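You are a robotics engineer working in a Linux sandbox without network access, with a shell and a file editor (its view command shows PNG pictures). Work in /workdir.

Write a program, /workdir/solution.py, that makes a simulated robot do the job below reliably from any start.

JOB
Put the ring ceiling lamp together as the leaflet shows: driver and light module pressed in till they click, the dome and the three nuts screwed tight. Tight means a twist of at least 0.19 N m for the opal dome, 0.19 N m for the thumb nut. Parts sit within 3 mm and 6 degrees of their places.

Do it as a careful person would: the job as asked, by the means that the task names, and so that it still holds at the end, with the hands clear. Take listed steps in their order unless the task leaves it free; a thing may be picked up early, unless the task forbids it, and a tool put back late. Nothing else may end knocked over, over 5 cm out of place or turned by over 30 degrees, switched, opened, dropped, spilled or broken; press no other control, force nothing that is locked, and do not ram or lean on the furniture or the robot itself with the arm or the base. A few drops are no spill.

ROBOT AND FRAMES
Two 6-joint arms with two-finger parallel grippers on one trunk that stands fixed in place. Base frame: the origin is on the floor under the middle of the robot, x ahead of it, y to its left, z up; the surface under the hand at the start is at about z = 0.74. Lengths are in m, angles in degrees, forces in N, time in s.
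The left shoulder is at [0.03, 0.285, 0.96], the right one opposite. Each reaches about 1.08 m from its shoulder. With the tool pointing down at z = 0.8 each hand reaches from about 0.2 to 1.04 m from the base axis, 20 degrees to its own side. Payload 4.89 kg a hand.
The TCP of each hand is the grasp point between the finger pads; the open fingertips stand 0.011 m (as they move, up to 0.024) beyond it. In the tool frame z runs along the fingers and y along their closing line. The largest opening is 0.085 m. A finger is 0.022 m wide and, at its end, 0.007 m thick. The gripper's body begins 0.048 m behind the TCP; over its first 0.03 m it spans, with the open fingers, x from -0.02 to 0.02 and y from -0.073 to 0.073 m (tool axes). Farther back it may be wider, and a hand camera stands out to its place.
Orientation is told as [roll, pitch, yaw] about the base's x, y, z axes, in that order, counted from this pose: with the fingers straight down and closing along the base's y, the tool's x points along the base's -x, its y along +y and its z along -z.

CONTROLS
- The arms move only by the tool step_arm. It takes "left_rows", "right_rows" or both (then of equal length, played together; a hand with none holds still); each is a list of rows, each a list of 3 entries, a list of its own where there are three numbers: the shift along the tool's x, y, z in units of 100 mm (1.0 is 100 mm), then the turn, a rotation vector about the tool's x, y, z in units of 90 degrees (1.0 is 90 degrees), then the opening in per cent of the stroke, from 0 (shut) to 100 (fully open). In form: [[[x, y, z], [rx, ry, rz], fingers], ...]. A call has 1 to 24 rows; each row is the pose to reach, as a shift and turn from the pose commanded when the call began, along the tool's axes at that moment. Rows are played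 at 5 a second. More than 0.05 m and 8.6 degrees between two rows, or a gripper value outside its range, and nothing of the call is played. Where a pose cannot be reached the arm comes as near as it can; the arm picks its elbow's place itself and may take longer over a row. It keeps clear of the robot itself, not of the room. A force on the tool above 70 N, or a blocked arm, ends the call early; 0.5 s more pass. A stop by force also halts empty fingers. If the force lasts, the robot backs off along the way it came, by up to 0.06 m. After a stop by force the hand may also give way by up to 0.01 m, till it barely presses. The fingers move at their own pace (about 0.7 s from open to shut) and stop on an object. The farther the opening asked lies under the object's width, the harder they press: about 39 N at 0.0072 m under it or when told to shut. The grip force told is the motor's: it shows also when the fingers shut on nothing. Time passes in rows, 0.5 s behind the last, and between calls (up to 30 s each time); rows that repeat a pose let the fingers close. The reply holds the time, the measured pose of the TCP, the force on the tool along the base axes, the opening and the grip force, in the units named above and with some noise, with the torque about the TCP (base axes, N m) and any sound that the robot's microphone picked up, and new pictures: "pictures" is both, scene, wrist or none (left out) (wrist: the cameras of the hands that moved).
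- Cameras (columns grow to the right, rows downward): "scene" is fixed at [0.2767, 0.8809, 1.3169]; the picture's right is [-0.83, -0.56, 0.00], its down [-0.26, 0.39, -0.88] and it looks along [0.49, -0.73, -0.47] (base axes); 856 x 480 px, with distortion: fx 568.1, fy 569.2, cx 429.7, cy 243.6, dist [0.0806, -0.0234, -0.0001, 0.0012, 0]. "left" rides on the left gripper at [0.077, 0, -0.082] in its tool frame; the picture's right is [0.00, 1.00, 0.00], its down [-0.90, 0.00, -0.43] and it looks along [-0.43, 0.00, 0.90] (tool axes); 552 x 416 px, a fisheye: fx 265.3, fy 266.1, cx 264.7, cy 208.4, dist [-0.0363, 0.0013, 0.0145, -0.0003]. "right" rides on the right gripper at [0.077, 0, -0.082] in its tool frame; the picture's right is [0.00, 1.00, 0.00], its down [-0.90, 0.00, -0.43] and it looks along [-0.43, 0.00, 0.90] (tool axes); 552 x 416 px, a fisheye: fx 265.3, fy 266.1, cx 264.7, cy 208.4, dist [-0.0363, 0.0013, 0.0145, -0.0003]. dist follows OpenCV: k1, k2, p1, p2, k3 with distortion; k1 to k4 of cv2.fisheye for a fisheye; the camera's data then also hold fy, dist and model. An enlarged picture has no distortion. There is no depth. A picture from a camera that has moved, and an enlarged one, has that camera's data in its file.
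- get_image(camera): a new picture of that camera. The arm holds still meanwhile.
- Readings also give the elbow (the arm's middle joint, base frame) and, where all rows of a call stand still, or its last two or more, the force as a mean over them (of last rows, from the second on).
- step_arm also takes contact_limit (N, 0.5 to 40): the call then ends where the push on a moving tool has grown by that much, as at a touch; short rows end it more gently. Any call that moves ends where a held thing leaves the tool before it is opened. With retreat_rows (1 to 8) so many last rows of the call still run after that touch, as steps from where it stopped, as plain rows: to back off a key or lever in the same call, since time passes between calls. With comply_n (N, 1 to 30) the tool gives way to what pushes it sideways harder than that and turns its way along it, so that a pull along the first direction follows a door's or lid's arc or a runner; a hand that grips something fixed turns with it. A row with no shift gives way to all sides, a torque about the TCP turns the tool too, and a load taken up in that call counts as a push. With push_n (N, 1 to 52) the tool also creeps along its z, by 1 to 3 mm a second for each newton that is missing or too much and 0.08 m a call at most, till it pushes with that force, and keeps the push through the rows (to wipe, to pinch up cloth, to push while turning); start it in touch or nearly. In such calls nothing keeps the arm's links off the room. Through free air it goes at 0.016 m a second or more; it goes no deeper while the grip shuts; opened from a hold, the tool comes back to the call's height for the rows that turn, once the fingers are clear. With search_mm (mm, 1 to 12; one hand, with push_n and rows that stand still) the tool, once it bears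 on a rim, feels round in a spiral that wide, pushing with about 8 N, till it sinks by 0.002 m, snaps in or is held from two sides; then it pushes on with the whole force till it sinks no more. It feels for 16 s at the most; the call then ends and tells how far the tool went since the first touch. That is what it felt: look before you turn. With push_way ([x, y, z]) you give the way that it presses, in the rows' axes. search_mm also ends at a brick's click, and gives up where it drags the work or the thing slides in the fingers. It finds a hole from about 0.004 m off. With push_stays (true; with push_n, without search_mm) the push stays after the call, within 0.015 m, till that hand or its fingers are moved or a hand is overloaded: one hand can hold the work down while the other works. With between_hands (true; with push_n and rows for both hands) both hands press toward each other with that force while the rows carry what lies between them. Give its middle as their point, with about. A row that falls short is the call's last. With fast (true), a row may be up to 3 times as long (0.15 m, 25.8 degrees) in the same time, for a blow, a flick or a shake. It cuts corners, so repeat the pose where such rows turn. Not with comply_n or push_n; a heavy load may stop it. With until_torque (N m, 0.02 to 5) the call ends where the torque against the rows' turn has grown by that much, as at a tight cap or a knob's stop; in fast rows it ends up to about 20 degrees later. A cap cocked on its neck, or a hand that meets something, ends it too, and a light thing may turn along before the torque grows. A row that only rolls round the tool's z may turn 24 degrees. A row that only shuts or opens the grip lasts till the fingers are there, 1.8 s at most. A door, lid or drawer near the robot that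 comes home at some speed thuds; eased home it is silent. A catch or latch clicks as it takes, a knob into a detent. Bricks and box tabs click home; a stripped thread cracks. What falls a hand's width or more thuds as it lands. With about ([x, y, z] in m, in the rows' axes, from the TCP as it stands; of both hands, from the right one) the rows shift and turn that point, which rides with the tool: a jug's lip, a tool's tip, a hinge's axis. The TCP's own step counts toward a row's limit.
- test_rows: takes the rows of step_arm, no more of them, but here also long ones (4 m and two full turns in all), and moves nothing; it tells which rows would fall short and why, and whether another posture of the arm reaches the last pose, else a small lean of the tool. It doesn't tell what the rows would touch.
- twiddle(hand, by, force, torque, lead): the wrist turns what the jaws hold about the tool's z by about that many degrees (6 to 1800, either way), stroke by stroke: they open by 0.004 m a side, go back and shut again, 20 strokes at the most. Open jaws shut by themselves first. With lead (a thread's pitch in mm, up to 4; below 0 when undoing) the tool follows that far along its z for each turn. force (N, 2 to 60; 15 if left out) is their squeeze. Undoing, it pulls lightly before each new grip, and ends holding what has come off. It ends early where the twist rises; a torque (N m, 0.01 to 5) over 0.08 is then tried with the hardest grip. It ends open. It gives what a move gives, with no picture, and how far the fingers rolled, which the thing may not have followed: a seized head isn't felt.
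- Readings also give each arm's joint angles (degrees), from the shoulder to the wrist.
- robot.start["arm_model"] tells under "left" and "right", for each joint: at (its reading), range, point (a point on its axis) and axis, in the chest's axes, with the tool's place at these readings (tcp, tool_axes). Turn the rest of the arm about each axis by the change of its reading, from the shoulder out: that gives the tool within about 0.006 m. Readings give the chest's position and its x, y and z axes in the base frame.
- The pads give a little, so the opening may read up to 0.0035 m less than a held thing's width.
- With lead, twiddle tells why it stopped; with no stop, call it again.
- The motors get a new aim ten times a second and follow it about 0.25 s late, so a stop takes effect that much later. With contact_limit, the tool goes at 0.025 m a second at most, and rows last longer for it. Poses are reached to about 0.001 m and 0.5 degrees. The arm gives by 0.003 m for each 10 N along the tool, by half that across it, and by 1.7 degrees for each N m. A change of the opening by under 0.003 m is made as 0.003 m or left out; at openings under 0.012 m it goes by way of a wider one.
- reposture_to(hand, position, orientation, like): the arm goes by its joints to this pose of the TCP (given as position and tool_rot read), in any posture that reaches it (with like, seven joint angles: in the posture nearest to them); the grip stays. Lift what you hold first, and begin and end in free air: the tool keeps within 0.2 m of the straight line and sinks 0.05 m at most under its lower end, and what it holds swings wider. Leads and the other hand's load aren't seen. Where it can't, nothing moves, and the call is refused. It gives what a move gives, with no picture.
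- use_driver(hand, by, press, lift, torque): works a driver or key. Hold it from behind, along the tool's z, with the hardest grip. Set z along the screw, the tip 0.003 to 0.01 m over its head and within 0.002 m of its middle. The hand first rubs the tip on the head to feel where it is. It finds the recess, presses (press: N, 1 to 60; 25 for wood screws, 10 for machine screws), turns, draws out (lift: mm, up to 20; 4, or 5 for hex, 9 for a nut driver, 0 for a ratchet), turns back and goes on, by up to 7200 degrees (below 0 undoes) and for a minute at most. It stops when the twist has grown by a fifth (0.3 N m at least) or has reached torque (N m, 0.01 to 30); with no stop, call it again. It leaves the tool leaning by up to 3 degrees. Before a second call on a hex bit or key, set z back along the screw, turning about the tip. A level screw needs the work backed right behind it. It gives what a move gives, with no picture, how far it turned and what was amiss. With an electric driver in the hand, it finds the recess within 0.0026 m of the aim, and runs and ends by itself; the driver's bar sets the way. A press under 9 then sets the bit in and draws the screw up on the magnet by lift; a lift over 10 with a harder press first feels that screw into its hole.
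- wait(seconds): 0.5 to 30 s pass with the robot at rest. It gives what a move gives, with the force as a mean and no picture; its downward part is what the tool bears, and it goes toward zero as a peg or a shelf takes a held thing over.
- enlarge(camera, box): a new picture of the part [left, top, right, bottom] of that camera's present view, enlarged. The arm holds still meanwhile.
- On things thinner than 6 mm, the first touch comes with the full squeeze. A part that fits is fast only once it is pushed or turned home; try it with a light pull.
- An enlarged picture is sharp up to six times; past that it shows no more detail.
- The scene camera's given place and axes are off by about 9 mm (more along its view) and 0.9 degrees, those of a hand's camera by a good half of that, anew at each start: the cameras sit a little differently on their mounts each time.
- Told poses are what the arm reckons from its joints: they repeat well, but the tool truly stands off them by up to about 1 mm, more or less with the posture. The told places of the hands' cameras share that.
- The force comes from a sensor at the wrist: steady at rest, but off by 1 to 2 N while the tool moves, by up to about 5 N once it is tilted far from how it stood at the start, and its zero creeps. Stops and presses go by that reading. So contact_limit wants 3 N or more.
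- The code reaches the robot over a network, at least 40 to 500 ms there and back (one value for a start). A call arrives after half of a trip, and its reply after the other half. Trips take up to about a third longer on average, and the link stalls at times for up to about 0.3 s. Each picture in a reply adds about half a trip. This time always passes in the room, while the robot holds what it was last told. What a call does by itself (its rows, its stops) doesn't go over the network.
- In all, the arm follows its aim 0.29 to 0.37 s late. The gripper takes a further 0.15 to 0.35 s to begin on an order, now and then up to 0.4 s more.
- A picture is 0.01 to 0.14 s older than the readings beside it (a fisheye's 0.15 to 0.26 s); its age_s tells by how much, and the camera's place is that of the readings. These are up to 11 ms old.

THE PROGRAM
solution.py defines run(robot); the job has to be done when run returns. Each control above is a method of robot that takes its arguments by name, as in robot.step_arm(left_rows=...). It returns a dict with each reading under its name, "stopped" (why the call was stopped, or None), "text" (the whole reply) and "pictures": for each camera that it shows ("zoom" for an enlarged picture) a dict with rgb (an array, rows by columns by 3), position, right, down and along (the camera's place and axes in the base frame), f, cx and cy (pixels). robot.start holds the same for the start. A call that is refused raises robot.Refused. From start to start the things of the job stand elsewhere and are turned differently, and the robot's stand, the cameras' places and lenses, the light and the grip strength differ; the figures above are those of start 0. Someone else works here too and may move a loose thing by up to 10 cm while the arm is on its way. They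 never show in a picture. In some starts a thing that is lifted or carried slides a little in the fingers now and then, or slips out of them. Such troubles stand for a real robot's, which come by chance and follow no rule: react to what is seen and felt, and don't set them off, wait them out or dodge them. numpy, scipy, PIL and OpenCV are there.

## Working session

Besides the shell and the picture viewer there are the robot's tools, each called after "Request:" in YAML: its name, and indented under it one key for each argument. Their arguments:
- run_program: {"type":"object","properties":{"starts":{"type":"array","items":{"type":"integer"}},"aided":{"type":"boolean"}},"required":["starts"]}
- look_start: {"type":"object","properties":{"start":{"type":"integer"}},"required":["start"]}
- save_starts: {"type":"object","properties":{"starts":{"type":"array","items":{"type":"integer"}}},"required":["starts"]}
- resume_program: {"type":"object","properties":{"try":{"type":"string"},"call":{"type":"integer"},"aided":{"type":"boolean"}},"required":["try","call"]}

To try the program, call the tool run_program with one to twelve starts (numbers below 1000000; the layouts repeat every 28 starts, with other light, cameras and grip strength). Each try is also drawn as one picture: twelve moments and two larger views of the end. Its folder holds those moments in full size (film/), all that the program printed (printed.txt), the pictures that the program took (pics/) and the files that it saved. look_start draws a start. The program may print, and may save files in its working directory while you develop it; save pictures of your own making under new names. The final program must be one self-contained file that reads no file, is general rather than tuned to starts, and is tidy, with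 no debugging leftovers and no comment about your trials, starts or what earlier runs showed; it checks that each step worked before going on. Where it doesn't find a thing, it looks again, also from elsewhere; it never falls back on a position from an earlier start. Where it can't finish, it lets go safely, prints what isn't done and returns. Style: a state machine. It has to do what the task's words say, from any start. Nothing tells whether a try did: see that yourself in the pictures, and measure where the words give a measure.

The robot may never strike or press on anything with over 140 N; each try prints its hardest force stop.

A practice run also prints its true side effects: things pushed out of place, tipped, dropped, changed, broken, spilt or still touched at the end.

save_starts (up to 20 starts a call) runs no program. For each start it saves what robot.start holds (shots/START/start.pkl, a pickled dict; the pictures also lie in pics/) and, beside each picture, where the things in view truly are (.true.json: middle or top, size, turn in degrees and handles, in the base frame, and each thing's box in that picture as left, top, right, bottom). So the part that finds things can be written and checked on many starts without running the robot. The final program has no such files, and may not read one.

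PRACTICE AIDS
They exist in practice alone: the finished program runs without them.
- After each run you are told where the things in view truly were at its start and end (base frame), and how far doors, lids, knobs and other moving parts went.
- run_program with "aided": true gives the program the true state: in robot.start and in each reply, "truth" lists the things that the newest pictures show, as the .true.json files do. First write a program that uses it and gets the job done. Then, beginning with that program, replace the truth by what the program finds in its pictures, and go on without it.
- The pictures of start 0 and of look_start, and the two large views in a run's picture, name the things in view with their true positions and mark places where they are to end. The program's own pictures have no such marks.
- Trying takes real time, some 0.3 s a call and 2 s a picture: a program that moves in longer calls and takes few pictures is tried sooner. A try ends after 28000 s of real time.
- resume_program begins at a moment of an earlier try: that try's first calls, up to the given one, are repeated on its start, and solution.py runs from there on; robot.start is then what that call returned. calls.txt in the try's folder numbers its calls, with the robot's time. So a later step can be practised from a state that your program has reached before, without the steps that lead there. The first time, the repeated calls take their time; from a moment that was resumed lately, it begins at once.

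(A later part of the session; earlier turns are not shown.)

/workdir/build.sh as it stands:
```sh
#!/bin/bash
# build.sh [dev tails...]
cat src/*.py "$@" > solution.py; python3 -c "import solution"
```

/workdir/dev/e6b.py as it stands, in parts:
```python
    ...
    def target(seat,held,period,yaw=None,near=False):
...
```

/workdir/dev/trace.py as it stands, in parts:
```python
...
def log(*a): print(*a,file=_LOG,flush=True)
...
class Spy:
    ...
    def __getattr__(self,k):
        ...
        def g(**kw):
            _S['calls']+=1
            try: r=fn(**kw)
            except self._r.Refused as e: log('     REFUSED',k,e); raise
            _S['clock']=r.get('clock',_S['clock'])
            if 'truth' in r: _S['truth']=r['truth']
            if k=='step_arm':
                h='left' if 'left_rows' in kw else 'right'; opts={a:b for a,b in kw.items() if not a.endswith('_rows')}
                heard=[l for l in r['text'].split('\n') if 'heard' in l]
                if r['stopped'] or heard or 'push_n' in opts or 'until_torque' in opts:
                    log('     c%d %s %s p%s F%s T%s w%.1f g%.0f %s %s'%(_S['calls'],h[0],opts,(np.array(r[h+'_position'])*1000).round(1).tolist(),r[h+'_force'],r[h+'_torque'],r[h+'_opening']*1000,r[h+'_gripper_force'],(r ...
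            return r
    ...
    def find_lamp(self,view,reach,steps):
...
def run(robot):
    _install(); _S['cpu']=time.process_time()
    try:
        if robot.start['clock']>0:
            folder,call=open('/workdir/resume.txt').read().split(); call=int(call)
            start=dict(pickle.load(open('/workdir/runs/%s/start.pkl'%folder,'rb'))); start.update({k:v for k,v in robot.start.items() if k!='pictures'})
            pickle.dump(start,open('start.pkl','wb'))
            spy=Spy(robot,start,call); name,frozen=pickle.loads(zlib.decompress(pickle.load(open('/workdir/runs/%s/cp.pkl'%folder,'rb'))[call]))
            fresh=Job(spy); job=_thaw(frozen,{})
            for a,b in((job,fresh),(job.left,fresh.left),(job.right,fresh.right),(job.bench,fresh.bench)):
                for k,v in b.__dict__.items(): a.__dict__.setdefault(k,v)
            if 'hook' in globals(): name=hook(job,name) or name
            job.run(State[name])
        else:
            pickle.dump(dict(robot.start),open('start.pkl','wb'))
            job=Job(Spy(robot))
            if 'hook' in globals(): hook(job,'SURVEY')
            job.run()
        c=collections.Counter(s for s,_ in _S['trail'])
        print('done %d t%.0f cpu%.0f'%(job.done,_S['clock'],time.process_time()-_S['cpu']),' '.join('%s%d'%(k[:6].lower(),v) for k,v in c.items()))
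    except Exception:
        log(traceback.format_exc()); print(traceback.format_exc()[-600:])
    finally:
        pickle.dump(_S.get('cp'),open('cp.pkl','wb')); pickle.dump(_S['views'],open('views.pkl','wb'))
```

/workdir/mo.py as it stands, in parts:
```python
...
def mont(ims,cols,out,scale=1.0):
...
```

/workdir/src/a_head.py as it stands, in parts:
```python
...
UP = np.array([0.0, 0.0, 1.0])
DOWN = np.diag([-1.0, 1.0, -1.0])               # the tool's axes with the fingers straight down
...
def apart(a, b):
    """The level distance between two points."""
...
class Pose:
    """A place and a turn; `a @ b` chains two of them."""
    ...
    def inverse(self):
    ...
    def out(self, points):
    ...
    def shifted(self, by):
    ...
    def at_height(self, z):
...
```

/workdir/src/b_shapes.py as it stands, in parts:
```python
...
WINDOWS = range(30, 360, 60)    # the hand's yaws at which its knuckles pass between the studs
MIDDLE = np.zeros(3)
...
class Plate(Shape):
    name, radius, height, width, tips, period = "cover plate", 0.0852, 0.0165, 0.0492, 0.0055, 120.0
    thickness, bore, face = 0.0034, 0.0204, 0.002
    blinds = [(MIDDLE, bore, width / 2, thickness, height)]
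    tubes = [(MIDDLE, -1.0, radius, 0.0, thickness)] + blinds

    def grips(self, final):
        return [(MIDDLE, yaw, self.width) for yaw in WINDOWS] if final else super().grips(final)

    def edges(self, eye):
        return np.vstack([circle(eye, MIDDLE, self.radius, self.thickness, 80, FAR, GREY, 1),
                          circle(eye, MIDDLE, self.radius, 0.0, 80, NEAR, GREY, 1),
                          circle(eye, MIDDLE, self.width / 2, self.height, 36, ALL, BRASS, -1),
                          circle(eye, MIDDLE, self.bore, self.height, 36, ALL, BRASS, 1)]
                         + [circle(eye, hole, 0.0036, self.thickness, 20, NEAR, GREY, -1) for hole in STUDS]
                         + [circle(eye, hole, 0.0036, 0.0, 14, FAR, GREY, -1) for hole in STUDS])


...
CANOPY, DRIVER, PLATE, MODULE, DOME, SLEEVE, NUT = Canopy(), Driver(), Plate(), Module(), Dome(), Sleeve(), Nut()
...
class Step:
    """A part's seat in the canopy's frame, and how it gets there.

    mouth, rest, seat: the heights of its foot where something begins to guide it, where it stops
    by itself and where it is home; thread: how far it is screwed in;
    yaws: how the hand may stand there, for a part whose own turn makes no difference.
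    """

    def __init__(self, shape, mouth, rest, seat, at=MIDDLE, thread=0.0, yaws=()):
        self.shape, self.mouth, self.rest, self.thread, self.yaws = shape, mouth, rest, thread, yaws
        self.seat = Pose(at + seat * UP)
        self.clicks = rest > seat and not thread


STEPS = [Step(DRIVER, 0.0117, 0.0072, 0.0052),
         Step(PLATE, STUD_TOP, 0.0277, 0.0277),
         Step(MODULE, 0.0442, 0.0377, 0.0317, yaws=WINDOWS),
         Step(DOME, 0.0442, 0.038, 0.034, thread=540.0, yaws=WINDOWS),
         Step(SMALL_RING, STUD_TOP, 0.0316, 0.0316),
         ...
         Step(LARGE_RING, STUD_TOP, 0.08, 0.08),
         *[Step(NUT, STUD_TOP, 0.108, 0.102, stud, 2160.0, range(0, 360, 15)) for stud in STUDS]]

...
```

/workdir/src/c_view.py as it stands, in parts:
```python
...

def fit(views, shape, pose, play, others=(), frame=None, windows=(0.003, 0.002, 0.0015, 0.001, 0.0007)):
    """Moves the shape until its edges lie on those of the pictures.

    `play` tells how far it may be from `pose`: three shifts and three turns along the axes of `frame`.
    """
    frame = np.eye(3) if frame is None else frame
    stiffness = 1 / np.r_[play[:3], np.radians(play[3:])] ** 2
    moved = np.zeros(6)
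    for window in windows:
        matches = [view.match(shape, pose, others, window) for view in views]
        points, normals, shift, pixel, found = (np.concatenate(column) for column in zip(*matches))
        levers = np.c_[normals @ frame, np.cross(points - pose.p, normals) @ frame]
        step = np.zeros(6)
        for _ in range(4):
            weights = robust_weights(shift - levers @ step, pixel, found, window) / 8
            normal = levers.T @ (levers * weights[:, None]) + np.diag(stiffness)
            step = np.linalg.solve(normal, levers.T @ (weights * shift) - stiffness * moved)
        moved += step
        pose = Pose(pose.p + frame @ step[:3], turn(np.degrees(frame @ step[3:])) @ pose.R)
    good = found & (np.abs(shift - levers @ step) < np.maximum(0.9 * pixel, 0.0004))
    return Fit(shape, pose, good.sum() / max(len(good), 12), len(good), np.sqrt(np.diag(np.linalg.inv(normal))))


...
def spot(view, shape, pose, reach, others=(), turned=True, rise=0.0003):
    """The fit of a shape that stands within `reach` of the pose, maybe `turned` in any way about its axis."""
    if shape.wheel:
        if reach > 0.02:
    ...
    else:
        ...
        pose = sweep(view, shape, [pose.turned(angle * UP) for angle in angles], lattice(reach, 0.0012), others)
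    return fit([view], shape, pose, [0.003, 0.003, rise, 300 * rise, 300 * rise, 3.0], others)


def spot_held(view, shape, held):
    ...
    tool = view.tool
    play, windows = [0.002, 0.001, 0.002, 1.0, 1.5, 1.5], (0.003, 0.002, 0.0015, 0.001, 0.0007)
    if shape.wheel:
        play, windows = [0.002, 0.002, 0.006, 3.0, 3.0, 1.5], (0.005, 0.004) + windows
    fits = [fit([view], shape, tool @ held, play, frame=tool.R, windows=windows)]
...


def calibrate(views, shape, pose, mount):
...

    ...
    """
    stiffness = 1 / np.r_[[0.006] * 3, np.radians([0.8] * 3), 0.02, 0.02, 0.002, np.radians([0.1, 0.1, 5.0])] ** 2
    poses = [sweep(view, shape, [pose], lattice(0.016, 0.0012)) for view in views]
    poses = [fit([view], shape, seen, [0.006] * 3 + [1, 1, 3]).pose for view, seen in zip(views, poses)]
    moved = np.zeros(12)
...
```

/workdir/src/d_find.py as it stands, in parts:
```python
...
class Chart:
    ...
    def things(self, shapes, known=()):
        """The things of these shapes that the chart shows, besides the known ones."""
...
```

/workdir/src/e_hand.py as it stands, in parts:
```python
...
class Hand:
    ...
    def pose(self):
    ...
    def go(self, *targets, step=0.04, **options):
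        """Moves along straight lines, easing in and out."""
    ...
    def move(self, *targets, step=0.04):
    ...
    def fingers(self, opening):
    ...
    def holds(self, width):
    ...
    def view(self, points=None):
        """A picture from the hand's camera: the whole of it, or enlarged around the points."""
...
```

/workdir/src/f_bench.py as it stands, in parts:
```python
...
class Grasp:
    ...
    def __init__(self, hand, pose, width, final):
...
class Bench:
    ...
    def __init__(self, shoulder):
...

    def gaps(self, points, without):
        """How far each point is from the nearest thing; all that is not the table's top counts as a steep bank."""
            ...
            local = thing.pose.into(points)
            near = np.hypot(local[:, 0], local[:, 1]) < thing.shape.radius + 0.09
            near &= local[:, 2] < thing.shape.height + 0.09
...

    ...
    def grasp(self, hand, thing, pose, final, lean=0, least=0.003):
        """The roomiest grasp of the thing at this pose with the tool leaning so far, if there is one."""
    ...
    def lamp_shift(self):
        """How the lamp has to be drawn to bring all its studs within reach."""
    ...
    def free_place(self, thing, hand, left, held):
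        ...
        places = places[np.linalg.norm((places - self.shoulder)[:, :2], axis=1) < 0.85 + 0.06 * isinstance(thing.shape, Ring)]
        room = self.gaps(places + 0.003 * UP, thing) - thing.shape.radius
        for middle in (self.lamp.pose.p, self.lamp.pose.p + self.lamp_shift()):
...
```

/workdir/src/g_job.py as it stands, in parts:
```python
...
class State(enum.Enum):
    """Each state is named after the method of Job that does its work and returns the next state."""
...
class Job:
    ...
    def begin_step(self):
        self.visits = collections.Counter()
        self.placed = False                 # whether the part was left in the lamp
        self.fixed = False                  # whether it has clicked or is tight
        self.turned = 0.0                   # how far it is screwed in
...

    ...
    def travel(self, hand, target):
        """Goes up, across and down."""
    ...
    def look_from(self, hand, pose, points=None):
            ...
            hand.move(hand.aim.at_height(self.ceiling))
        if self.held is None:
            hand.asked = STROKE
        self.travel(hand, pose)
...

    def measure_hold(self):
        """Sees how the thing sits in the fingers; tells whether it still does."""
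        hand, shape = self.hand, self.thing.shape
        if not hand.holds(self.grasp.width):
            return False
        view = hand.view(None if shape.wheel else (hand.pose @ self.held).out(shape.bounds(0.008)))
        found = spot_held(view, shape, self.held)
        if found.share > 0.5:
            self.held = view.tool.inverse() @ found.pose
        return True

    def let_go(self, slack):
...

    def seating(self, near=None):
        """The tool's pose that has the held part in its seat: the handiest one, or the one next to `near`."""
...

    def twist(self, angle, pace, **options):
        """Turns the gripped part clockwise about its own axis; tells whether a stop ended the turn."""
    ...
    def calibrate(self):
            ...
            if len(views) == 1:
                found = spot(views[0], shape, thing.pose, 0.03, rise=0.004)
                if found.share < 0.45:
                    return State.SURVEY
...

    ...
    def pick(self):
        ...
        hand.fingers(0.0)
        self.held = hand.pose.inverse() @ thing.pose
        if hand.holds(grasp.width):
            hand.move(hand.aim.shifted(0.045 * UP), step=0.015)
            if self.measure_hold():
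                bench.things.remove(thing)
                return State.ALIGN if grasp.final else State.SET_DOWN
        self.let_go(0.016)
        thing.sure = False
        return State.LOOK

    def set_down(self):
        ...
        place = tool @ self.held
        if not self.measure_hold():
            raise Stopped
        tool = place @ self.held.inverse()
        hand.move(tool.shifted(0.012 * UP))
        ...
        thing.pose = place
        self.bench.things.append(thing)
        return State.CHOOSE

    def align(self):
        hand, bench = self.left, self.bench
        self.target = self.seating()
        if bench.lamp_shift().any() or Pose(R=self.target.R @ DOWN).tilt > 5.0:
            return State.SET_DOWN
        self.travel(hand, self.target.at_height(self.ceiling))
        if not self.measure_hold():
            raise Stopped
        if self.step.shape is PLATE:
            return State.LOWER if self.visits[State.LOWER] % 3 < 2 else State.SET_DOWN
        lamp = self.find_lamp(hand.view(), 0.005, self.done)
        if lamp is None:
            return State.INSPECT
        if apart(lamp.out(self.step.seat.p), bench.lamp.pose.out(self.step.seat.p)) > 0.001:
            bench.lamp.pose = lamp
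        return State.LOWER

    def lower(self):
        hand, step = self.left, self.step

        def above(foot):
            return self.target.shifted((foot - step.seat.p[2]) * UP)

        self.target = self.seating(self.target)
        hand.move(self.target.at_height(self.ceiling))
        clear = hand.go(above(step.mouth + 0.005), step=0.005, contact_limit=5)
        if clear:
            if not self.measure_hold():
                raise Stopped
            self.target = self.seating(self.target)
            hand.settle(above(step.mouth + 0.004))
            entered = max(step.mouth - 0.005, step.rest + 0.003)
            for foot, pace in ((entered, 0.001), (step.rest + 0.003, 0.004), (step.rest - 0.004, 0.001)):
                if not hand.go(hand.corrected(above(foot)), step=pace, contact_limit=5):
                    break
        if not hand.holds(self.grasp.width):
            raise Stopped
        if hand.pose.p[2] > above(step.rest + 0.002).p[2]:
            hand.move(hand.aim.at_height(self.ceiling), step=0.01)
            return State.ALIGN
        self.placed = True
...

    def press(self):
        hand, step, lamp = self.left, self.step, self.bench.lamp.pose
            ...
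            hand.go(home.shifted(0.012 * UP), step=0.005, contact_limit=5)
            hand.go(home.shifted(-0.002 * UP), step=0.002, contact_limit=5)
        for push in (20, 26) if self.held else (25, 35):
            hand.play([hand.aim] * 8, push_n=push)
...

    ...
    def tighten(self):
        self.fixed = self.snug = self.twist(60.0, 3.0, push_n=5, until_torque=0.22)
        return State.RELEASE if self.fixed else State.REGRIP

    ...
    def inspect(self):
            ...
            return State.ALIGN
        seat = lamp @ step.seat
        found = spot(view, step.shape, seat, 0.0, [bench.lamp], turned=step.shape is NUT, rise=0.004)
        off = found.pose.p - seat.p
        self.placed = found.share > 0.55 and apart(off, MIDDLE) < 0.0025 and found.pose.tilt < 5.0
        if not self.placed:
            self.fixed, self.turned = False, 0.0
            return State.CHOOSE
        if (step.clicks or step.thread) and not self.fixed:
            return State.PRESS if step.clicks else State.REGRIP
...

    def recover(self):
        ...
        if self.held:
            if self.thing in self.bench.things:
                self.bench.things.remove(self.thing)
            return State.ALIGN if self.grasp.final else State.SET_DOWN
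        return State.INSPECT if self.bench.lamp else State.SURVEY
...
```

Request:
resume_program:
  try: "016_start5"
  call: 369
  aided: true

```text
start 5: the program ran to its end; ended at 629 s after 53 calls; force stops 0; side effects: ringlamp cover is still touched; picture: runs/017_start5/film.png
truly, at the start (base frame, m): lamp canopy middle [0.784, 0.029, 0.796], turned -93.0 degrees; cover plate middle [0.934, 0.255, 0.748], turned -97.0 degrees; small light ring middle [0.843, 0.395, 0.754], turned -103.0 degrees; large light ring middle [0.832, -0.356, 0.754], turned 35.0 degrees; spacer sleeve middle [0.643, -0.085, 0.753], turned 85.0 degrees; spacer sleeve middle [0.584, -0.021, 0.753], turned 116.0 degrees; spacer sleeve middle [0.835, -0.089, 0.753], turned -65.0 degrees; lamp driver middle [0.737, 0.159, 0.75], turned -5.0 degrees; light module middle [0.577, -0.079, 0.752], turned -25.0 degrees; opal dome middle [0.951, 0.057, 0.76], turned 43.0 degrees; thumb nut middle [0.799, -0.135, 0.749], turned 77.0 degrees; thumb nut middle [0.954, -0.136, 0.749], turned 23.0 degrees; thumb nut middle [0.904, -0.082, 0.749], turned 165.0 degrees
truly, at the end (base frame, m): lamp canopy middle [0.784, 0.029, 0.796], turned -93.0 degrees; cover plate middle [0.784, 0.029, 0.892], turned -93.0 degrees; small light ring middle [0.88, 0.46, 0.754], turned -115.0 degrees; large light ring middle [0.832, -0.356, 0.754], turned 35.0 degrees; spacer sleeve middle [0.643, -0.085, 0.753], turned 85.0 degrees; spacer sleeve middle [0.584, -0.021, 0.753], turned 116.0 degrees; spacer sleeve middle [0.835, -0.089, 0.753], turned -65.0 degrees; lamp driver middle [0.784, 0.029, 0.756], turned 87.0 degrees; light module middle [0.577, -0.079, 0.752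], turned -25.0 degrees; opal dome middle [0.951, 0.057, 0.76], turned 43.0 degrees; thumb nut middle [0.799, -0.135, 0.749], turned 77.0 degrees; thumb nut middle [0.954, -0.136, 0.749], turned 23.0 degrees; thumb nut middle [0.904, -0.082, 0.749], turned 165.0 degrees; leaflet middle [1.16, -0.006, 0.873], turned -91.0 degrees
Not done: cover plate, light module, dome, small ring, sleeve, sleeve, sleeve, large ring, nut, nut, nut
Traceback (most recent call last):
  File "solution.py", line 1811, in run
    c=collections.Counter(s for s,_ in _S['trail'])
                                       ~~^^^^^^^^^
KeyError: 'trail'
```

```bash
cd /workdir && cut -c1-170 runs/017_start5/log.txt | head -60
```

```text
     f001 pic372 spot_held cover plate (782.7 28.9 883.5 l-0.0,-0.1 y27.3) sh 0.91 n 163 held (-0.6 -0.2 26.4 l-0.1,-0.0 y-30.1)
top z163.1 e -0.2 0.0 aim 0.0 0.0 rot [-0.1 -0.1  0.1] F[ 1.   0.8 -2.7] T[-0.12  0.12 -0.01] 
a z131.6 e 0.2 -0.2 aim 0.0 0.0 rot [-0.1 -0.1  0.1] F[ 0.   0.5 -1.2] T[-0.06 -0.02  0.01] 
b z115.8 e -0.2 0.1 aim -0.2 0.2 rot [-0.1 -0.1  0.1] F[-0.2  0.6 -2.2] T[-0.09 -0.05  0.01] 
rest z115.8 e -0.2 0.1 aim -0.2 0.2 rot [-0.1 -0.1  0.1] F[-0.1  0.6 -2.2] T[-0.09 -0.04  0.01] 
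in z106.2 e -0.2 -0.5 aim 0.0 0.0 rot [0.3 0.3 0.1] F[ 0.6  0.8 -2.1] T[-0.12  0.06  0.01] 
0 z89.5 e 0.1 -0.7 aim 0.0 0.0 rot [0.3 0.3 0.1] F[ 0.1 -0.1 -2.7] T[0.02 0.   0.  ] 
0 z74.9 e 0.2 -0.2 aim 0.0 0.0 rot [ 0.3  0.2 -0.2] F[ 1.8  0.8 -1.2] T[-0.16  0.06  0.07] 
0 z59.4 e -0.0 -0.7 aim 0.0 0.0 rot [ 0.3  0.2 -0.2] F[ 1.9  1.3 -2.2] T[-0.12 -0.01  0.08] 
0 z44.2 e -0.2 -0.6 aim 0.0 0.0 rot [ 0.2  0.2 -0.3] F[ 1.1  0.5 -1.8] T[-0.12  0.02  0.05] 
0 z31.0 e -0.0 -0.3 aim 0.0 0.0 rot [ 0.3  0.2 -0.2] F[ 2.4 -0.1 -1.7] T[-0.04  0.13  0.08] 
     f002 pic384 spot_held cover plate (783.0 29.0 771.8 l0.1,0.1 y29.2) sh 0.73 n 165 held (-0.6 -0.3 26.3 l0.0,-0.0 y-32.4)
up z142.9 e -0.1 0.1 aim 0.0 0.0 rot [ 0.3  0.2 -0.3] F[ 0.5  0.6 -2.8] T[-0.08  0.06 -0.01] 
     f003 pic388 spot_held cover plate (783.0 29.3 883.2 l0.1,-0.2 y27.0) sh 0.92 n 161 held (-0.7 -0.3 26.3 l0.0,-0.4 y-30.3)
top z163.4 e 0.1 0.1 aim 0.0 0.0 rot [ 0.2  0.2 -0.3] F[ 0.3  0.4 -2.7] T[-0.05  0.04 -0.01] 
a z130.9 e 0.2 -0.1 aim 0.0 0.0 rot [ 0.3  0.2 -0.3] F[ 0.7  0.9 -2.6] T[-0.12  0.1   0.  ] 
b z117.1 e 0.4 -0.3 aim -0.2 0.1 rot [-0.1 -0.2  0.2] F[-0.3  0.8 -1.8] T[-0.11 -0.07  0.01] 
rest z117.1 e 0.3 -0.3 aim -0.2 0.1 rot [-0.1 -0.2  0.2] F[-0.2  0.8 -1.8] T[-0.1  -0.04  0.01] 
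in z105.1 e -0.2 -0.3 aim -0.5 0.3 rot [-0.1 -0.2  0.2] F[ 0.7  0.9 -2.6] T[-0.12  0.09  0.  ] 
1 z89.3 e -0.5 0.0 aim -0.5 0.3 rot [-0.1 -0.2  0.1] F[ 1.3  0.3 -2.5] T[-0.06  0.1  -0.01] 
1 z74.6 e -0.4 0.2 aim -0.5 0.3 rot [-0.2 -0.2  0.1] F[ 1.   1.1 -2. ] T[-0.22  0.08 -0.02] 
1 z59.0 e -0.4 0.2 aim -0.5 0.3 rot [-0.1 -0.2  0.2] F[ 0.6  0.7 -1.8] T[-0.1   0.07  0.  ] 
1 z44.3 e -0.4 0.3 aim -0.5 0.3 rot [-0.2 -0.2  0.1] F[ 0.5 -0.4 -1.6] T[-0.09 -0.01 -0.06] 
1 z31.2 e -0.2 0.2 aim -0.5 0.3 rot [-0.1 -0.2  0.1] F[ 0.6  0.2 -1.9] T[-0.1   0.04 -0.03] 
     f004 pic401 spot_held cover plate (783.1 29.2 771.9 l-0.2,-0.8 y25.4) sh 0.71 n 162 held (-0.7 -0.3 26.3 l-0.0,-0.6 y-28.2)
up z143.0 e -0.5 -0.2 aim -0.5 0.3 rot [-0.1 -0.2  0.2] F[ 0.2  0.3 -2.7] T[-0.04  0.02 -0.02] 
     f005 pic405 spot_held cover plate (782.8 28.9 883.2 l-0.2,-0.6 y27.3) sh 0.91 n 161 held (-0.7 -0.2 26.4 l0.1,-0.5 y-30.1)
top z163.0 e -0.4 0.0 aim 0.0 0.0 rot [ 0.2  0.2 -0.4] F[ 0.7  0.6 -2.9] T[-0.08  0.08 -0.02] 
a z131.7 e -0.0 -0.3 aim 0.0 0.0 rot [ 0.2  0.2 -0.3] F[ 0.9 -0.1 -1.9] T[0.03 0.1  0.01] 
b z115.5 e -0.0 -0.4 aim 0.0 0.3 rot [-0.2 -0.2  0.2] F[ 0.1  0.6 -2.1] T[-0.08 -0.01  0.02] 
rest z115.4 e -0.1 -0.3 aim 0.0 0.3 rot [-0.2 -0.2  0.2] F[ 0.2  0.9 -2. ] T[-0.11  0.01  0.01] 
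in z105.9 e -0.3 0.1 aim -0.3 0.1 rot [0.2 0.2 0.2] F[ 0.3  0.7 -1.7] T[-0.11  0.01  0.  ] 
2 z90.4 e -0.2 0.0 aim -0.3 0.1 rot [0.2 0.2 0.2] F[ 1.1 -0.4 -2.2] T[0.05 0.12 0.01] 
2 z75.4 e -0.1 0.1 aim -0.3 0.1 rot [-0.2 -0.2  0.1] F[ 0.7  0.9 -1.8] T[-0.13  0.08  0.01] 
2 z60.4 e 0.1 0.2 aim -0.3 0.1 rot [-0.2 -0.1  0.2] F[ 0.2  0.2 -2.5] T[-0.03  0.02  0.02] 
2 z45.3 e 0.4 0.2 aim -0.3 0.1 rot [-0.2 -0.2  0.2] F[ 0.6  0.9 -1.9] T[-0.12  0.07  0.01] 
2 z32.6 e 0.4 0.2 aim -0.3 0.1 rot [-0.2 -0.1  0.1] F[ 0.2  1.1 -2.7] T[-0.16  0.01  0.01] 
     f006 pic418 spot_held cover plate (783.6 29.3 773.3 l-0.2,-0.7 y24.1) sh 0.71 n 162 held (-0.7 -0.3 26.3 l-0.0,-0.6 y-26.9)
up z143.5 e 0.9 0.5 aim 0.9 0.5 rot [ 0.9  0.2 -0.3] F[ 0.9  0.5 -2. ] T[-0.09  0.1  -0.01] 
     f007 pic422 spot_held cover plate (784.0 30.1 883.9 l0.7,-0.3 y26.8) sh 0.89 n 161 held (-0.7 -0.3 26.4 l0.0,-0.5 y-30.1)
Traceback (most recent call last):
  File "solution.py", line 1811, in run
    c=collections.Counter(s for s,_ in _S['trail'])
                                       ~~^^^^^^^^^
KeyError: 'trail'
```

```bash
cd /workdir && grep -A4 " INSPECT " runs/016_start3/log.txt | grep -v "spot lamp\|^--\|CHOOSE\|INSPECT" | cut -c1-120; grep -B1 -A3 "TIGHTEN" runs/016_start3/log.txt | grep "TIGHTEN\|until" | cut -c1-190 | head -14
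```

```text
     lamp (676.8 141.6 742.0 l0.0,0.0 y-86.2)
     f021 pic92 spot driver (676.6 141.3 747.0 l-0.1,-0.0 y-86.3) sh 0.98 n 60
     lamp (676.9 141.6 742.0 l0.0,0.0 y-86.2)
     f028 pic124 spot cover plate (676.3 141.6 769.6 l-0.1,-0.0 y-86.2) sh 0.93 n 161
     lamp (676.8 141.7 742.0 l0.0,0.0 y-86.2)
     f037 pic163 spot light module (676.3 141.6 774.1 l0.1,0.2 y-86.1) sh 0.98 n 92
     lamp (676.8 141.6 742.0 l0.0,0.0 y-86.2)
     f045 pic235 spot dome (676.7 141.4 776.4 l-0.3,-0.2 y-86.7) sh 1.00 n 90
     lamp (676.8 141.5 742.0 l0.0,0.0 y-86.2)
     f058 pic292 spot small ring (676.3 141.1 773.4 l-0.1,0.0 y-86.0) sh 0.80 n 156
     lamp (676.7 141.3 742.0 l0.0,0.0 y-86.2)
     f067 pic326 spot sleeve (742.8 145.1 796.6 l-0.0,0.1 y-86.6) sh 0.85 n 59
     lamp (676.8 141.5 742.0 l0.0,0.0 y-86.3)
     f076 pic357 spot sleeve (639.9 195.8 797.3 l-0.3,-0.0 y-86.3) sh 0.77 n 60
     lamp (676.9 141.5 742.0 l0.0,0.0 y-86.2)
     f085 pic392 spot sleeve (647.7 81.8 795.9 l-0.1,0.3 y-86.2) sh 0.80 n 45
     lamp (676.6 141.4 742.0 l0.0,0.0 y-86.1)
     f093 pic429 spot large ring (677.3 141.7 821.7 l-0.1,0.2 y-86.2) sh 0.75 n 146
     lamp (677.1 141.1 742.0 l0.0,0.0 y-86.3)
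     f101 pic531 spot nut (745.0 145.3 841.5 l-0.0,0.0 y-70.5) sh 0.81 n 72
     lamp (677.0 141.4 742.0 l0.0,0.0 y-86.3)
     f113 pic655 spot nut (640.7 197.6 841.8 l0.4,-0.1 y-86.4) sh 0.81 n 72
     lamp (676.6 141.0 742.0 l0.0,0.0 y-86.2)
     f124 pic760 spot nut (647.7 80.9 842.6 l0.0,-0.0 y-71.8) sh 0.75 n 72
c229 t347 cpu10 TIGHTEN dome turned 525 w57.2
     c230 l {'push_n': 5, 'until_torque': 0.22} p[676.7, 141.4, 812.1] F[0.1, 0.2, 0.3] T[0.02, 0.02, -0.24] w57.2 g43 stopped in row 3 (left hand): the torque grew by the amount asked; the 
c523 t792 cpu20 TIGHTEN nut turned 2179 w24.9
     c524 l {'push_n': 5, 'until_torque': 0.22} p[742.5, 146.4, 873.0] F[0.7, 0.7, -0.3] T[-0.05, 0.05, -0.17] w24.9 g43 stopped in row 2 (left hand): the torque grew by the amount asked; th
c649 t1004 cpu22 TIGHTEN nut turned 2166 w24.9
     c650 l {'push_n': 5, 'until_torque': 0.22} p[640.4, 195.8, 872.2] F[0.9, 0.6, 0.1] T[0.01, 0.08, -0.21] w24.9 g43 stopped in row 8 (left hand): the torque grew by the amount asked; the 
c753 t1173 cpu25 TIGHTEN nut turned 2171 w24.9
     c754 l {'push_n': 5, 'until_torque': 0.22} p[648.0, 82.0, 872.0] F[1.1, -0.1, -0.6] T[0.19, -0.13, -0.17] w24.9 g43 stopped in row 3 (left hand): the torque grew by the amount asked; th
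```

```bash
cd /workdir && grep -m3 -A4 " INSPECT " runs/016_start0/log.txt | grep "spot driver" | cut -c1-120; python3 - <<'EOF'
import cv2,re
from mo import mont
l=[x for x in open('runs/016_start0/log.txt') if 'spot driver' in x][0]
f=re.search(r'f\d+',l).group()
mont([cv2.imread('runs/016_start0/%s.jpg'%f),cv2.imread('runs/016_start3/f021.jpg'),cv2.imread('runs/016_start3/f124.jpg')],3,'v/m.png',0.8)
EOF
```

```text
     f015 pic95 spot driver (836.8 130.9 744.9 l-0.1,0.0 y-72.9) sh 0.68 n 47
     f017 pic108 spot driver (836.8 131.1 745.0 l-0.1,0.0 y-72.9) sh 0.72 n 47
```

View /workdir/v/m.png

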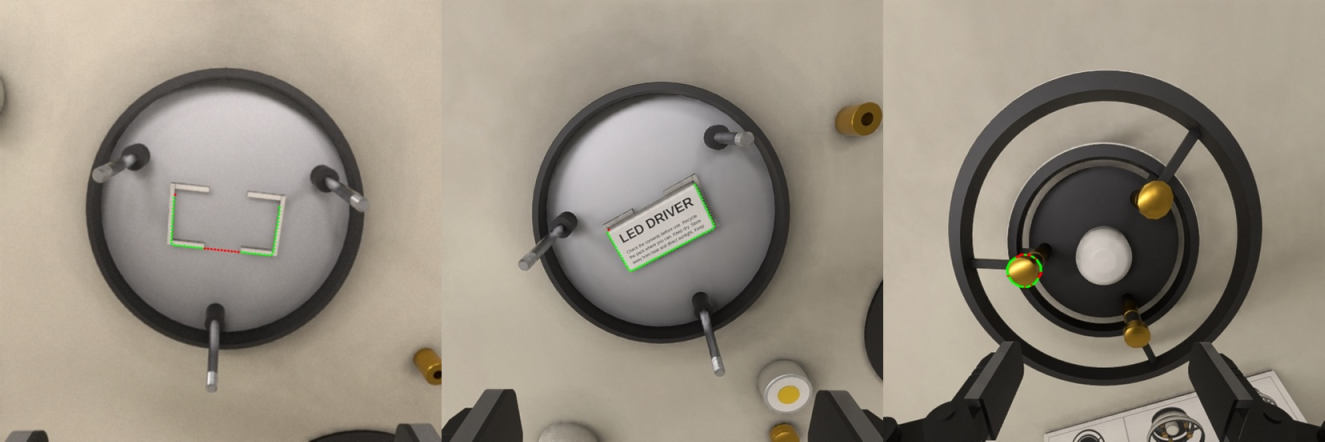

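```bash
cd /workdir && for s in 3 5; do awk '/ALIGN driver/,/INSPECT/' runs/016_start$s/log.txt | head -24 | grep -v "spot lamp" | cut -c1-165; done; awk '/ALIGN light/,/INSPECT/' runs/016_start3/log.txt | grep "c[0-9]* l\|lamp (" | cut -c1-165;  awk '/ALIGN nut/,/TURN/' runs/016_start3/log.txt | grep "c[0-9]* l\|  lamp (\|held" | cut -c1-150
```

```text
c51 t87 cpu6 ALIGN driver w65.9
     f014 pic54 spot_held driver (676.6 140.9 885.4 l-0.1,0.3 y93.9) sh 0.97 n 66 held (-0.6 0.1 26.8 l-0.3,0.7 y-90.1)
     lamp (676.4 141.4 742.0 l0.0,0.0 y-86.0)
c55 t92 cpu6 LOWER driver w65.9
     f016 pic60 spot_held driver (676.7 140.6 759.2 l-0.2,0.3 y93.9) sh 0.95 n 66 held (-0.7 0.1 26.8 l-0.2,0.8 y-90.1)
     c67 l {'contact_limit': 5} p[675.9, 141.2, 779.5] F[-0.7, 0.7, -1.7] T[0.06, 0.04, 0.04] w65.9 g42 stopped in row 4 (left hand): CONTACT; the commanded pose now
c69 t113 cpu6 ALIGN driver w65.9
     f017 pic72 spot_held driver (677.5 141.1 884.6 l0.1,0.1 y93.8) sh 0.98 n 66 held (-0.6 0.1 26.9 l-0.2,0.9 y-90.0)
     lamp (676.7 141.0 742.0 l0.0,0.0 y-86.2)
c73 t115 cpu7 LOWER driver w65.9
     f019 pic78 spot_held driver (677.6 141.3 758.9 l0.0,-0.0 y93.7) sh 1.00 n 66 held (-0.6 0.1 26.7 l-0.1,0.8 y-90.0)
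     c84 l {'contact_limit': 5} p[676.0, 141.4, 776.3] F[0.2, 0.5, 1.0] T[-0.03, 0.07, 0.02] w65.9 g43 stopped in row 7 (left hand): CONTACT; the commanded pose now 
c84 t132 cpu7 PRESS driver w65.9
     c85 l {'push_n': 20} p[675.8, 141.6, 775.1] F[-6.3, 3.9, 18.6] T[0.02, 0.36, 0.08] w65.9 g43  ['heard: snap']
c85 t135 cpu7 RELEASE driver w65.9
c88 t141 cpu7 INSPECT driver w76.8
c52 t90 cpu6 ALIGN driver w66.1
     f014 pic55 spot_held driver (782.2 28.3 884.6 l-0.0,0.9 y-92.7) sh 1.00 n 72 held (0.3 0.0 26.0 l-0.4,0.8 y89.7)
     lamp (782.7 29.1 740.5 l0.0,0.0 y-92.5)
c56 t95 cpu6 LOWER driver w66.1
     f016 pic61 spot_held driver (783.5 28.6 757.3 l0.1,0.2 y-92.6) sh 1.00 n 72 held (0.2 0.1 25.9 l-0.5,0.8 y89.6)
     c66 l {'contact_limit': 5} p[783.3, 29.0, 774.5] F[-0.2, 0.1, 1.6] T[0.05, 0.11, 0.0] w66.1 g32 stopped in row 7 (left hand): CONTACT; the commanded pose now li
c66 t111 cpu6 PRESS driver w66.1
     c67 l {'push_n': 20} p[783.3, 29.0, 772.5] F[-5.0, 2.7, 17.9] T[0.09, 0.22, 0.03] w66.1 g32  ['heard: snap']
c67 t113 cpu6 RELEASE driver w66.1
c70 t119 cpu6 INSPECT driver w77.2
     f034 pic144 spot lamp (676.1 141.1 742.0 l-0.0,0.0 y-86.3) sh 0.78 n 216
     lamp (676.4 141.2 742.0 l0.0,0.0 y-86.2)
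     c155 l {'contact_limit': 5} p[676.2, 141.6, 816.2] F[0.3, 0.7, 0.6] T[-0.06, -0.02, 0.0] w39.1 g42 stopped in row 7 (left hand): CONTACT; the commanded pose now
     c156 l {'push_n': 20} p[676.2, 141.7, 810.6] F[-4.8, 2.4, 19.3] T[0.0, 0.28, 0.01] w39.1 g42  ['heard: snap']
     f097 pic449 spot_held nut (742.9 145.9 882.5 l0.2,-0.5 y-134.2) sh 1.00 n 44 held (-0.0 0.0 28.9 l0.7,0.4 y-86.8)
     lamp (677.4 141.4 742.0 l0.0,0.0 y-86.5)
     f099 pic454 spot_held nut (742.9 146.0 858.4 l0.1,-0.5 y-133.8) sh 0.96 n 47 held (-0.0 0.0 28.8 l0.6,0.4 y-87.3)
     c459 l {'contact_limit': 5} p[742.1, 146.4, 879.4] F[0.4, 0.2, 0.0] T[0.0, 0.08, 0.0] w24.9 g43 stopped in row 4 (left hand): CONTACT; the comman
     f109 pic582 spot_held nut (640.8 196.8 883.4 l-0.1,-0.3 y-176.1) sh 1.00 n 43 held (-0.7 0.1 28.6 l0.3,0.4 y-45.3)
     lamp (677.4 141.2 742.0 l0.0,0.0 y-86.5)
     f111 pic587 spot_held nut (640.8 196.6 859.1 l-0.1,-0.4 y-176.1) sh 1.00 n 43 held (-0.7 0.1 28.7 l0.3,0.5 y-45.2)
     c592 l {'contact_limit': 5} p[640.3, 196.4, 879.1] F[0.5, 0.1, 0.4] T[0.0, 0.08, 0.05] w24.9 g42 stopped in row 6 (left hand): CONTACT; the comma
     f117 pic675 spot_held nut (649.0 80.0 882.3 l-0.3,-0.2 y169.3) sh 0.96 n 46 held (0.4 0.2 29.1 l-0.2,0.3 y-45.2)
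     lamp (677.5 141.3 742.0 l0.0,0.0 y-86.0)
     f119 pic680 spot_held nut (648.0 81.9 859.4 l-0.5,-0.3 y169.3) sh 1.00 n 46 held (0.5 0.2 29.1 l-0.2,0.5 y-45.2)
     c686 l {'contact_limit': 5} p[647.3, 82.4, 881.7] F[-0.1, 0.2, -0.3] T[0.05, 0.02, 0.02] w24.9 g43 stopped in row 4 (left hand): CONTACT; the com
     f120 pic690 spot_held nut (647.9 82.3 883.2 l-0.9,0.0 y168.8) sh 0.96 n 46 held (0.5 0.2 29.0 l-0.2,0.5 y-45.2)
     lamp (677.1 141.4 742.0 l0.0,0.0 y-86.2)
     f122 pic695 spot_held nut (648.0 82.4 859.4 l-1.0,-0.1 y168.8) sh 0.98 n 46 held (0.5 0.2 29.0 l-0.2,0.7 y-45.3)
     c700 l {'contact_limit': 5} p[647.3, 83.3, 879.6] F[0.1, 0.9, -0.5] T[-0.04, 0.04, 0.01] w24.9 g42 stopped in row 4 (left hand): CONTACT; the com
```

```bash
cd /workdir && python3 - <<'EOF'
import re
def sub(path, old, new, count=1):
    s=open(path).read()
    assert s.count(old)>=1, (path, old[:60])
    open(path,'w').write(s.replace(old,new,count))
G='src/g_job.py'
sub('src/b_shapes.py','0.0852, 0.0165, 0.0492, 0.0055, 120.0','0.0852, 0.0165, 0.0492, 0.0037, 120.0')
sub('src/c_view.py','0.02, 0.02, 0.002, np.radians([0.1, 0.1, 5.0])]','0.02, 0.02, 0.0005, np.radians([0.1, 0.1, 5.0])]')
sub('src/c_view.py','[0.006] * 3 + [1, 1, 3]).pose for view, seen in zip(views, poses)]','[0.006, 0.006, 0.012, 1, 1, 3], windows=WIDE).pose\n             for view, seen in zip(views, poses)]')
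sub('src/c_view.py','def fit(views, shape, pose, play, others=(), frame=None, windows=(0.003, 0.002, 0.0015, 0.001, 0.0007)):',
 'NARROW = (0.003, 0.002, 0.0015, 0.001, 0.0007)     # how far from the shape an edge is sought, round by round\nWIDE = (0.005, 0.004) + NARROW\n\n\ndef fit(views, shape, pose, play, others=(), frame=None, windows=NARROW):')
sub('src/c_view.py','''    return fit([view], shape, pose, [0.003, 0.003, rise, 300 * rise, 300 * rise, 3.0], others)''',
 '''    tilt = min(300 * rise, 1.2)
    return fit([view], shape, pose, [0.003, 0.003, rise, tilt, tilt, 3.0], others, windows=WIDE if rise > 0.005 else NARROW)''')
sub('src/c_view.py','[0.002, 0.001, 0.002, 1.0, 1.5, 1.5], (0.003, 0.002, 0.0015, 0.001, 0.0007)','[0.002, 0.001, 0.002, 1.0, 1.5, 1.5], NARROW')
sub('src/c_view.py','[0.002, 0.002, 0.006, 3.0, 3.0, 1.5], (0.005, 0.004) + windows','[0.002, 0.002, 0.006, 3.0, 3.0, 1.5], WIDE')
sub(G,'''0.03, rise=0.004)
                if found.share < 0.45:''','''0.03, rise=0.012)
                if found.share < 0.4:''')
sub('src/f_bench.py','def gaps(self, points, without):','def gaps(self, points, without, within=0.09):')
sub('src/f_bench.py','< thing.shape.radius + 0.09','< thing.shape.radius + within')
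sub('src/f_bench.py','room = self.gaps(places + 0.003 * UP, thing) - thing.shape.radius','room = self.gaps(places + 0.003 * UP, thing, 0.2) - thing.shape.radius')

s=open(G).read()
a=s.index('    def align(self):'); b=s.index('    def press(self):')
s=s[:a]+'''    def align(self):
        hand, bench = self.left, self.bench
        self.target = self.seating()
        if bench.lamp_shift().any() or Pose(R=self.target.R @ DOWN).tilt > 5.0 or self.misses >= 2:
            return State.SET_DOWN
        self.brought = True
        self.travel(hand, self.target.at_height(self.ceiling))
        self.measure_hold()
        if self.step.shape is not PLATE:
            lamp = self.find_lamp(hand.view(), 0.005, self.done)
            if lamp is None:
                return State.INSPECT
            if apart(lamp.out(self.step.seat.p), bench.lamp.pose.out(self.step.seat.p)) > 0.001:
                bench.lamp.pose = lamp
        return State.LOWER

    def lower(self):
        hand, step = self.left, self.step

        def above(foot):
            return self.target.shifted((foot - step.seat.p[2]) * UP)

        def sink(foot, pace):
            """Lets the part find its own way down; tells whether it came that far."""
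            return any(hand.go(hand.aim.at_height(above(foot).p[2]), step=pace, contact_limit=8, comply_n=2)
                       for _ in range(2))

        self.target = self.seating(self.target)
        hand.move(self.target.at_height(self.ceiling))
        free = hand.go(above(step.mouth + 0.008), step=0.005, contact_limit=6)
        if free:
            self.measure_hold()
            self.target = self.seating(self.target)
            hand.move(above(step.mouth + 0.004))
            free = sink(max(step.mouth - 0.008, step.rest + 0.002), 0.001)
        if free and step.shape.wheel:
            before = self.held
            self.measure_hold()
            free, self.held = (before.inverse() @ self.held).tilt < 2.5, before
        if free and (not step.shape.wheel and step.mouth < step.rest + 0.01 or sink(step.rest + 0.002, 0.004)):
            hand.go(hand.aim.at_height(above(step.rest - 0.004).p[2]), step=0.001, contact_limit=6)
        if not hand.holds(self.grasp.width):
            raise Stopped
        if hand.pose.p[2] > above(step.rest + 0.0025).p[2]:
            self.misses += 1
            hand.go(hand.aim.at_height(self.ceiling), step=0.005, contact_limit=15, comply_n=2)
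            return State.ALIGN
        self.placed = True
        if step.thread:
            axis = self.bench.lamp.pose.out(step.seat.p)
            self.held = hand.pose.inverse() @ Pose(axis).at_height(self.bench.table + step.rest)
            return State.TURN
        return State.PRESS if step.clicks else State.RELEASE

'''+s[b:]
open(G,'w').write(s)
sub(G,'''        """Sees how the thing sits in the fingers; tells whether it still does."""
        hand, shape = self.hand, self.thing.shape
        if not hand.holds(self.grasp.width):
            return False
''','''        """Sees how the thing sits in the fingers."""
        hand, shape = self.hand, self.thing.shape
        if not hand.holds(self.grasp.width):
            raise Stopped
''')
sub(G,'''            self.held = view.tool.inverse() @ found.pose
        return True
''','''            self.held = view.tool.inverse() @ found.pose
''')
sub(G,'''        self.held = hand.pose.inverse() @ thing.pose
        if hand.holds(grasp.width):
            hand.move(hand.aim.shifted(0.045 * UP), step=0.015)
            if self.measure_hold():
                bench.things.remove(thing)
                return State.ALIGN if grasp.final else State.SET_DOWN
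        self.let_go(0.016)
        thing.sure = False
        return State.LOOK
''','''        if not hand.holds(grasp.width):
            self.let_go(0.016)
            thing.sure = False
            return State.LOOK
        self.held = hand.pose.inverse() @ thing.pose
        bench.things.remove(thing)
        hand.move(hand.aim.shifted(0.045 * UP), step=0.015)
        self.measure_hold()
        return State.ALIGN if grasp.final else State.SET_DOWN
''')
sub(G,'''        if not self.measure_hold():
            raise Stopped
        tool = place''','''        self.measure_hold()
        tool = place''')
sub(G,'''        self.bench.things.append(thing)
        return State.CHOOSE''','''        self.bench.things.append(thing)
        missed, self.misses, self.brought = self.misses, 0, False
        return State.INSPECT if missed else State.CHOOSE''')
sub(G,'''        self.placed = False                 # whether the part was left in the lamp
''','''        self.brought = False                # whether the part was carried over the lamp
        self.misses = 0                     # how often it would not go in from this grip
        self.placed = False                 # whether it was left in the lamp
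''')
sub(G,'''        if self.held is None:
            hand.fingers(0.0)''' if False else '''            hand.go(home.shifted(-0.002 * UP), step=0.002, contact_limit=5)
''','''            if hand.go(home.shifted(-0.004 * UP), step=0.002, contact_limit=5):
                self.brought = self.placed = False
                return State.INSPECT
''')
sub(G,'''        self.fixed = self.snug = self.twist(60.0, 3.0, push_n=5, until_torque=0.22)
''','''        torque = self.step.torque if self.visits[State.TIGHTEN] < 3 else TIGHT + 0.005
        self.fixed = self.snug = self.twist(60.0, 3.0, push_n=5, until_torque=torque)
''')
sub(G,'''        seat = lamp @ step.seat
        found = spot(view, step.shape, seat, 0.0, [bench.lamp], turned=step.shape is NUT, rise=0.004)
        off = found.pose.p - seat.p
        self.placed = found.share > 0.55 and apart(off, MIDDLE) < 0.0025 and found.pose.tilt < 5.0
        if not self.placed:
            self.fixed, self.turned = False, 0.0
            return State.CHOOSE
''','''        self.placed = self.brought and self.sits(view)
        if not self.placed:
            self.brought, self.fixed, self.turned, self.misses = False, False, 0.0, 0
            return State.CHOOSE
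''')
sub(G,'''    def seating(self, near=None):''','''    def sits(self, view):
        """Whether the picture shows this step's part in its seat, or resting just above it."""
        step, lamp = self.step, self.bench.lamp
        seat = lamp.pose @ step.seat
        found = spot(view, step.shape, seat, 0.0, [lamp], turned=step.shape is NUT, rise=0.004)
        off, sight = found.pose.p - seat.p, seat.p - view.camera.p
        return (found.share > 0.55 and apart(off, sight * off[2] / sight[2]) < 0.0025 and found.pose.tilt < 5.0
                and -0.005 < off[2] < step.rest - step.seat.p[2] + 0.005)

    def seating(self, near=None):''')
sub(G,'''            if self.thing in self.bench.things:
                self.bench.things.remove(self.thing)
''','')
sub('src/b_shapes.py','''    def __init__(self, shape, mouth, rest, seat, at=MIDDLE, thread=0.0, yaws=()):
        self.shape, self.mouth, self.rest, self.thread, self.yaws = shape, mouth, rest, thread, yaws
''','''    def __init__(self, shape, mouth, rest, seat, at=MIDDLE, yaws=(), thread=0.0, torque=0.0):
        self.shape, self.mouth, self.rest, self.yaws = shape, mouth, rest, yaws
        self.thread, self.torque = thread, torque
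''')
sub('src/b_shapes.py','''    by itself and where it is home; thread: how far it is screwed in;
    yaws: how the hand may stand there, for a part whose own turn makes no difference.''','''    by itself and where it is home; yaws: how the hand may stand there, for a part whose own turn
    makes no difference; thread, torque: how far and how hard (N m) it is screwed in.''')
sub('src/b_shapes.py','Step(DOME, 0.0442, 0.038, 0.034, thread=540.0, yaws=WINDOWS)','Step(DOME, 0.0442, 0.038, 0.034, yaws=WINDOWS, thread=540.0, torque=TIGHT + 0.1)')
sub('src/b_shapes.py','stud, 2160.0, range(0, 360, 15))','stud, range(0, 360, 15), 2160.0, TIGHT + 0.03)')
sub('src/b_shapes.py','STEPS = [Step(DRIVER','TIGHT = 0.19        # N m, for the dome and for a nut\nSTEPS = [Step(DRIVER')
sub('dev/trace.py',"c=collections.Counter(s for s,_ in _S['trail'])","c=collections.Counter(s for s,_ in _S.get('trail',()))")
sub('dev/trace.py',"' '.join('%s%d'%(k[:6].lower(),v) for k,v in c.items()))","' '.join('%s%d'%(k[:6].lower(),v) for k,v in c.items() if k in('SURVEY','PICK','SET_DOWN','LOWER','RECOVER','DRAW_LAMP','PRESS','LOOK')))")
sub('dev/trace.py',"opts={a:b for a,b in kw.items() if not a.endswith('_rows')}","opts={a:b for a,b in kw.items() if not a.endswith('_rows')}; short=','.join('%s%s'%(a[:3],b) for a,b in opts.items())")
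sub('dev/trace.py',"h[0],opts,(np","h[0],short,(np")
sub('dev/trace.py',"(r['stopped'] or '')[:150].replace(","(r['stopped'] or '').split(';')[0].replace('stopped in ','').replace(' (left hand)','').replace('the torque grew by the amount asked','TORQUE')[:150].replace(")
EOF
./build.sh dev/trace.py; rm -f log.txt
```

```text
(no output)
```

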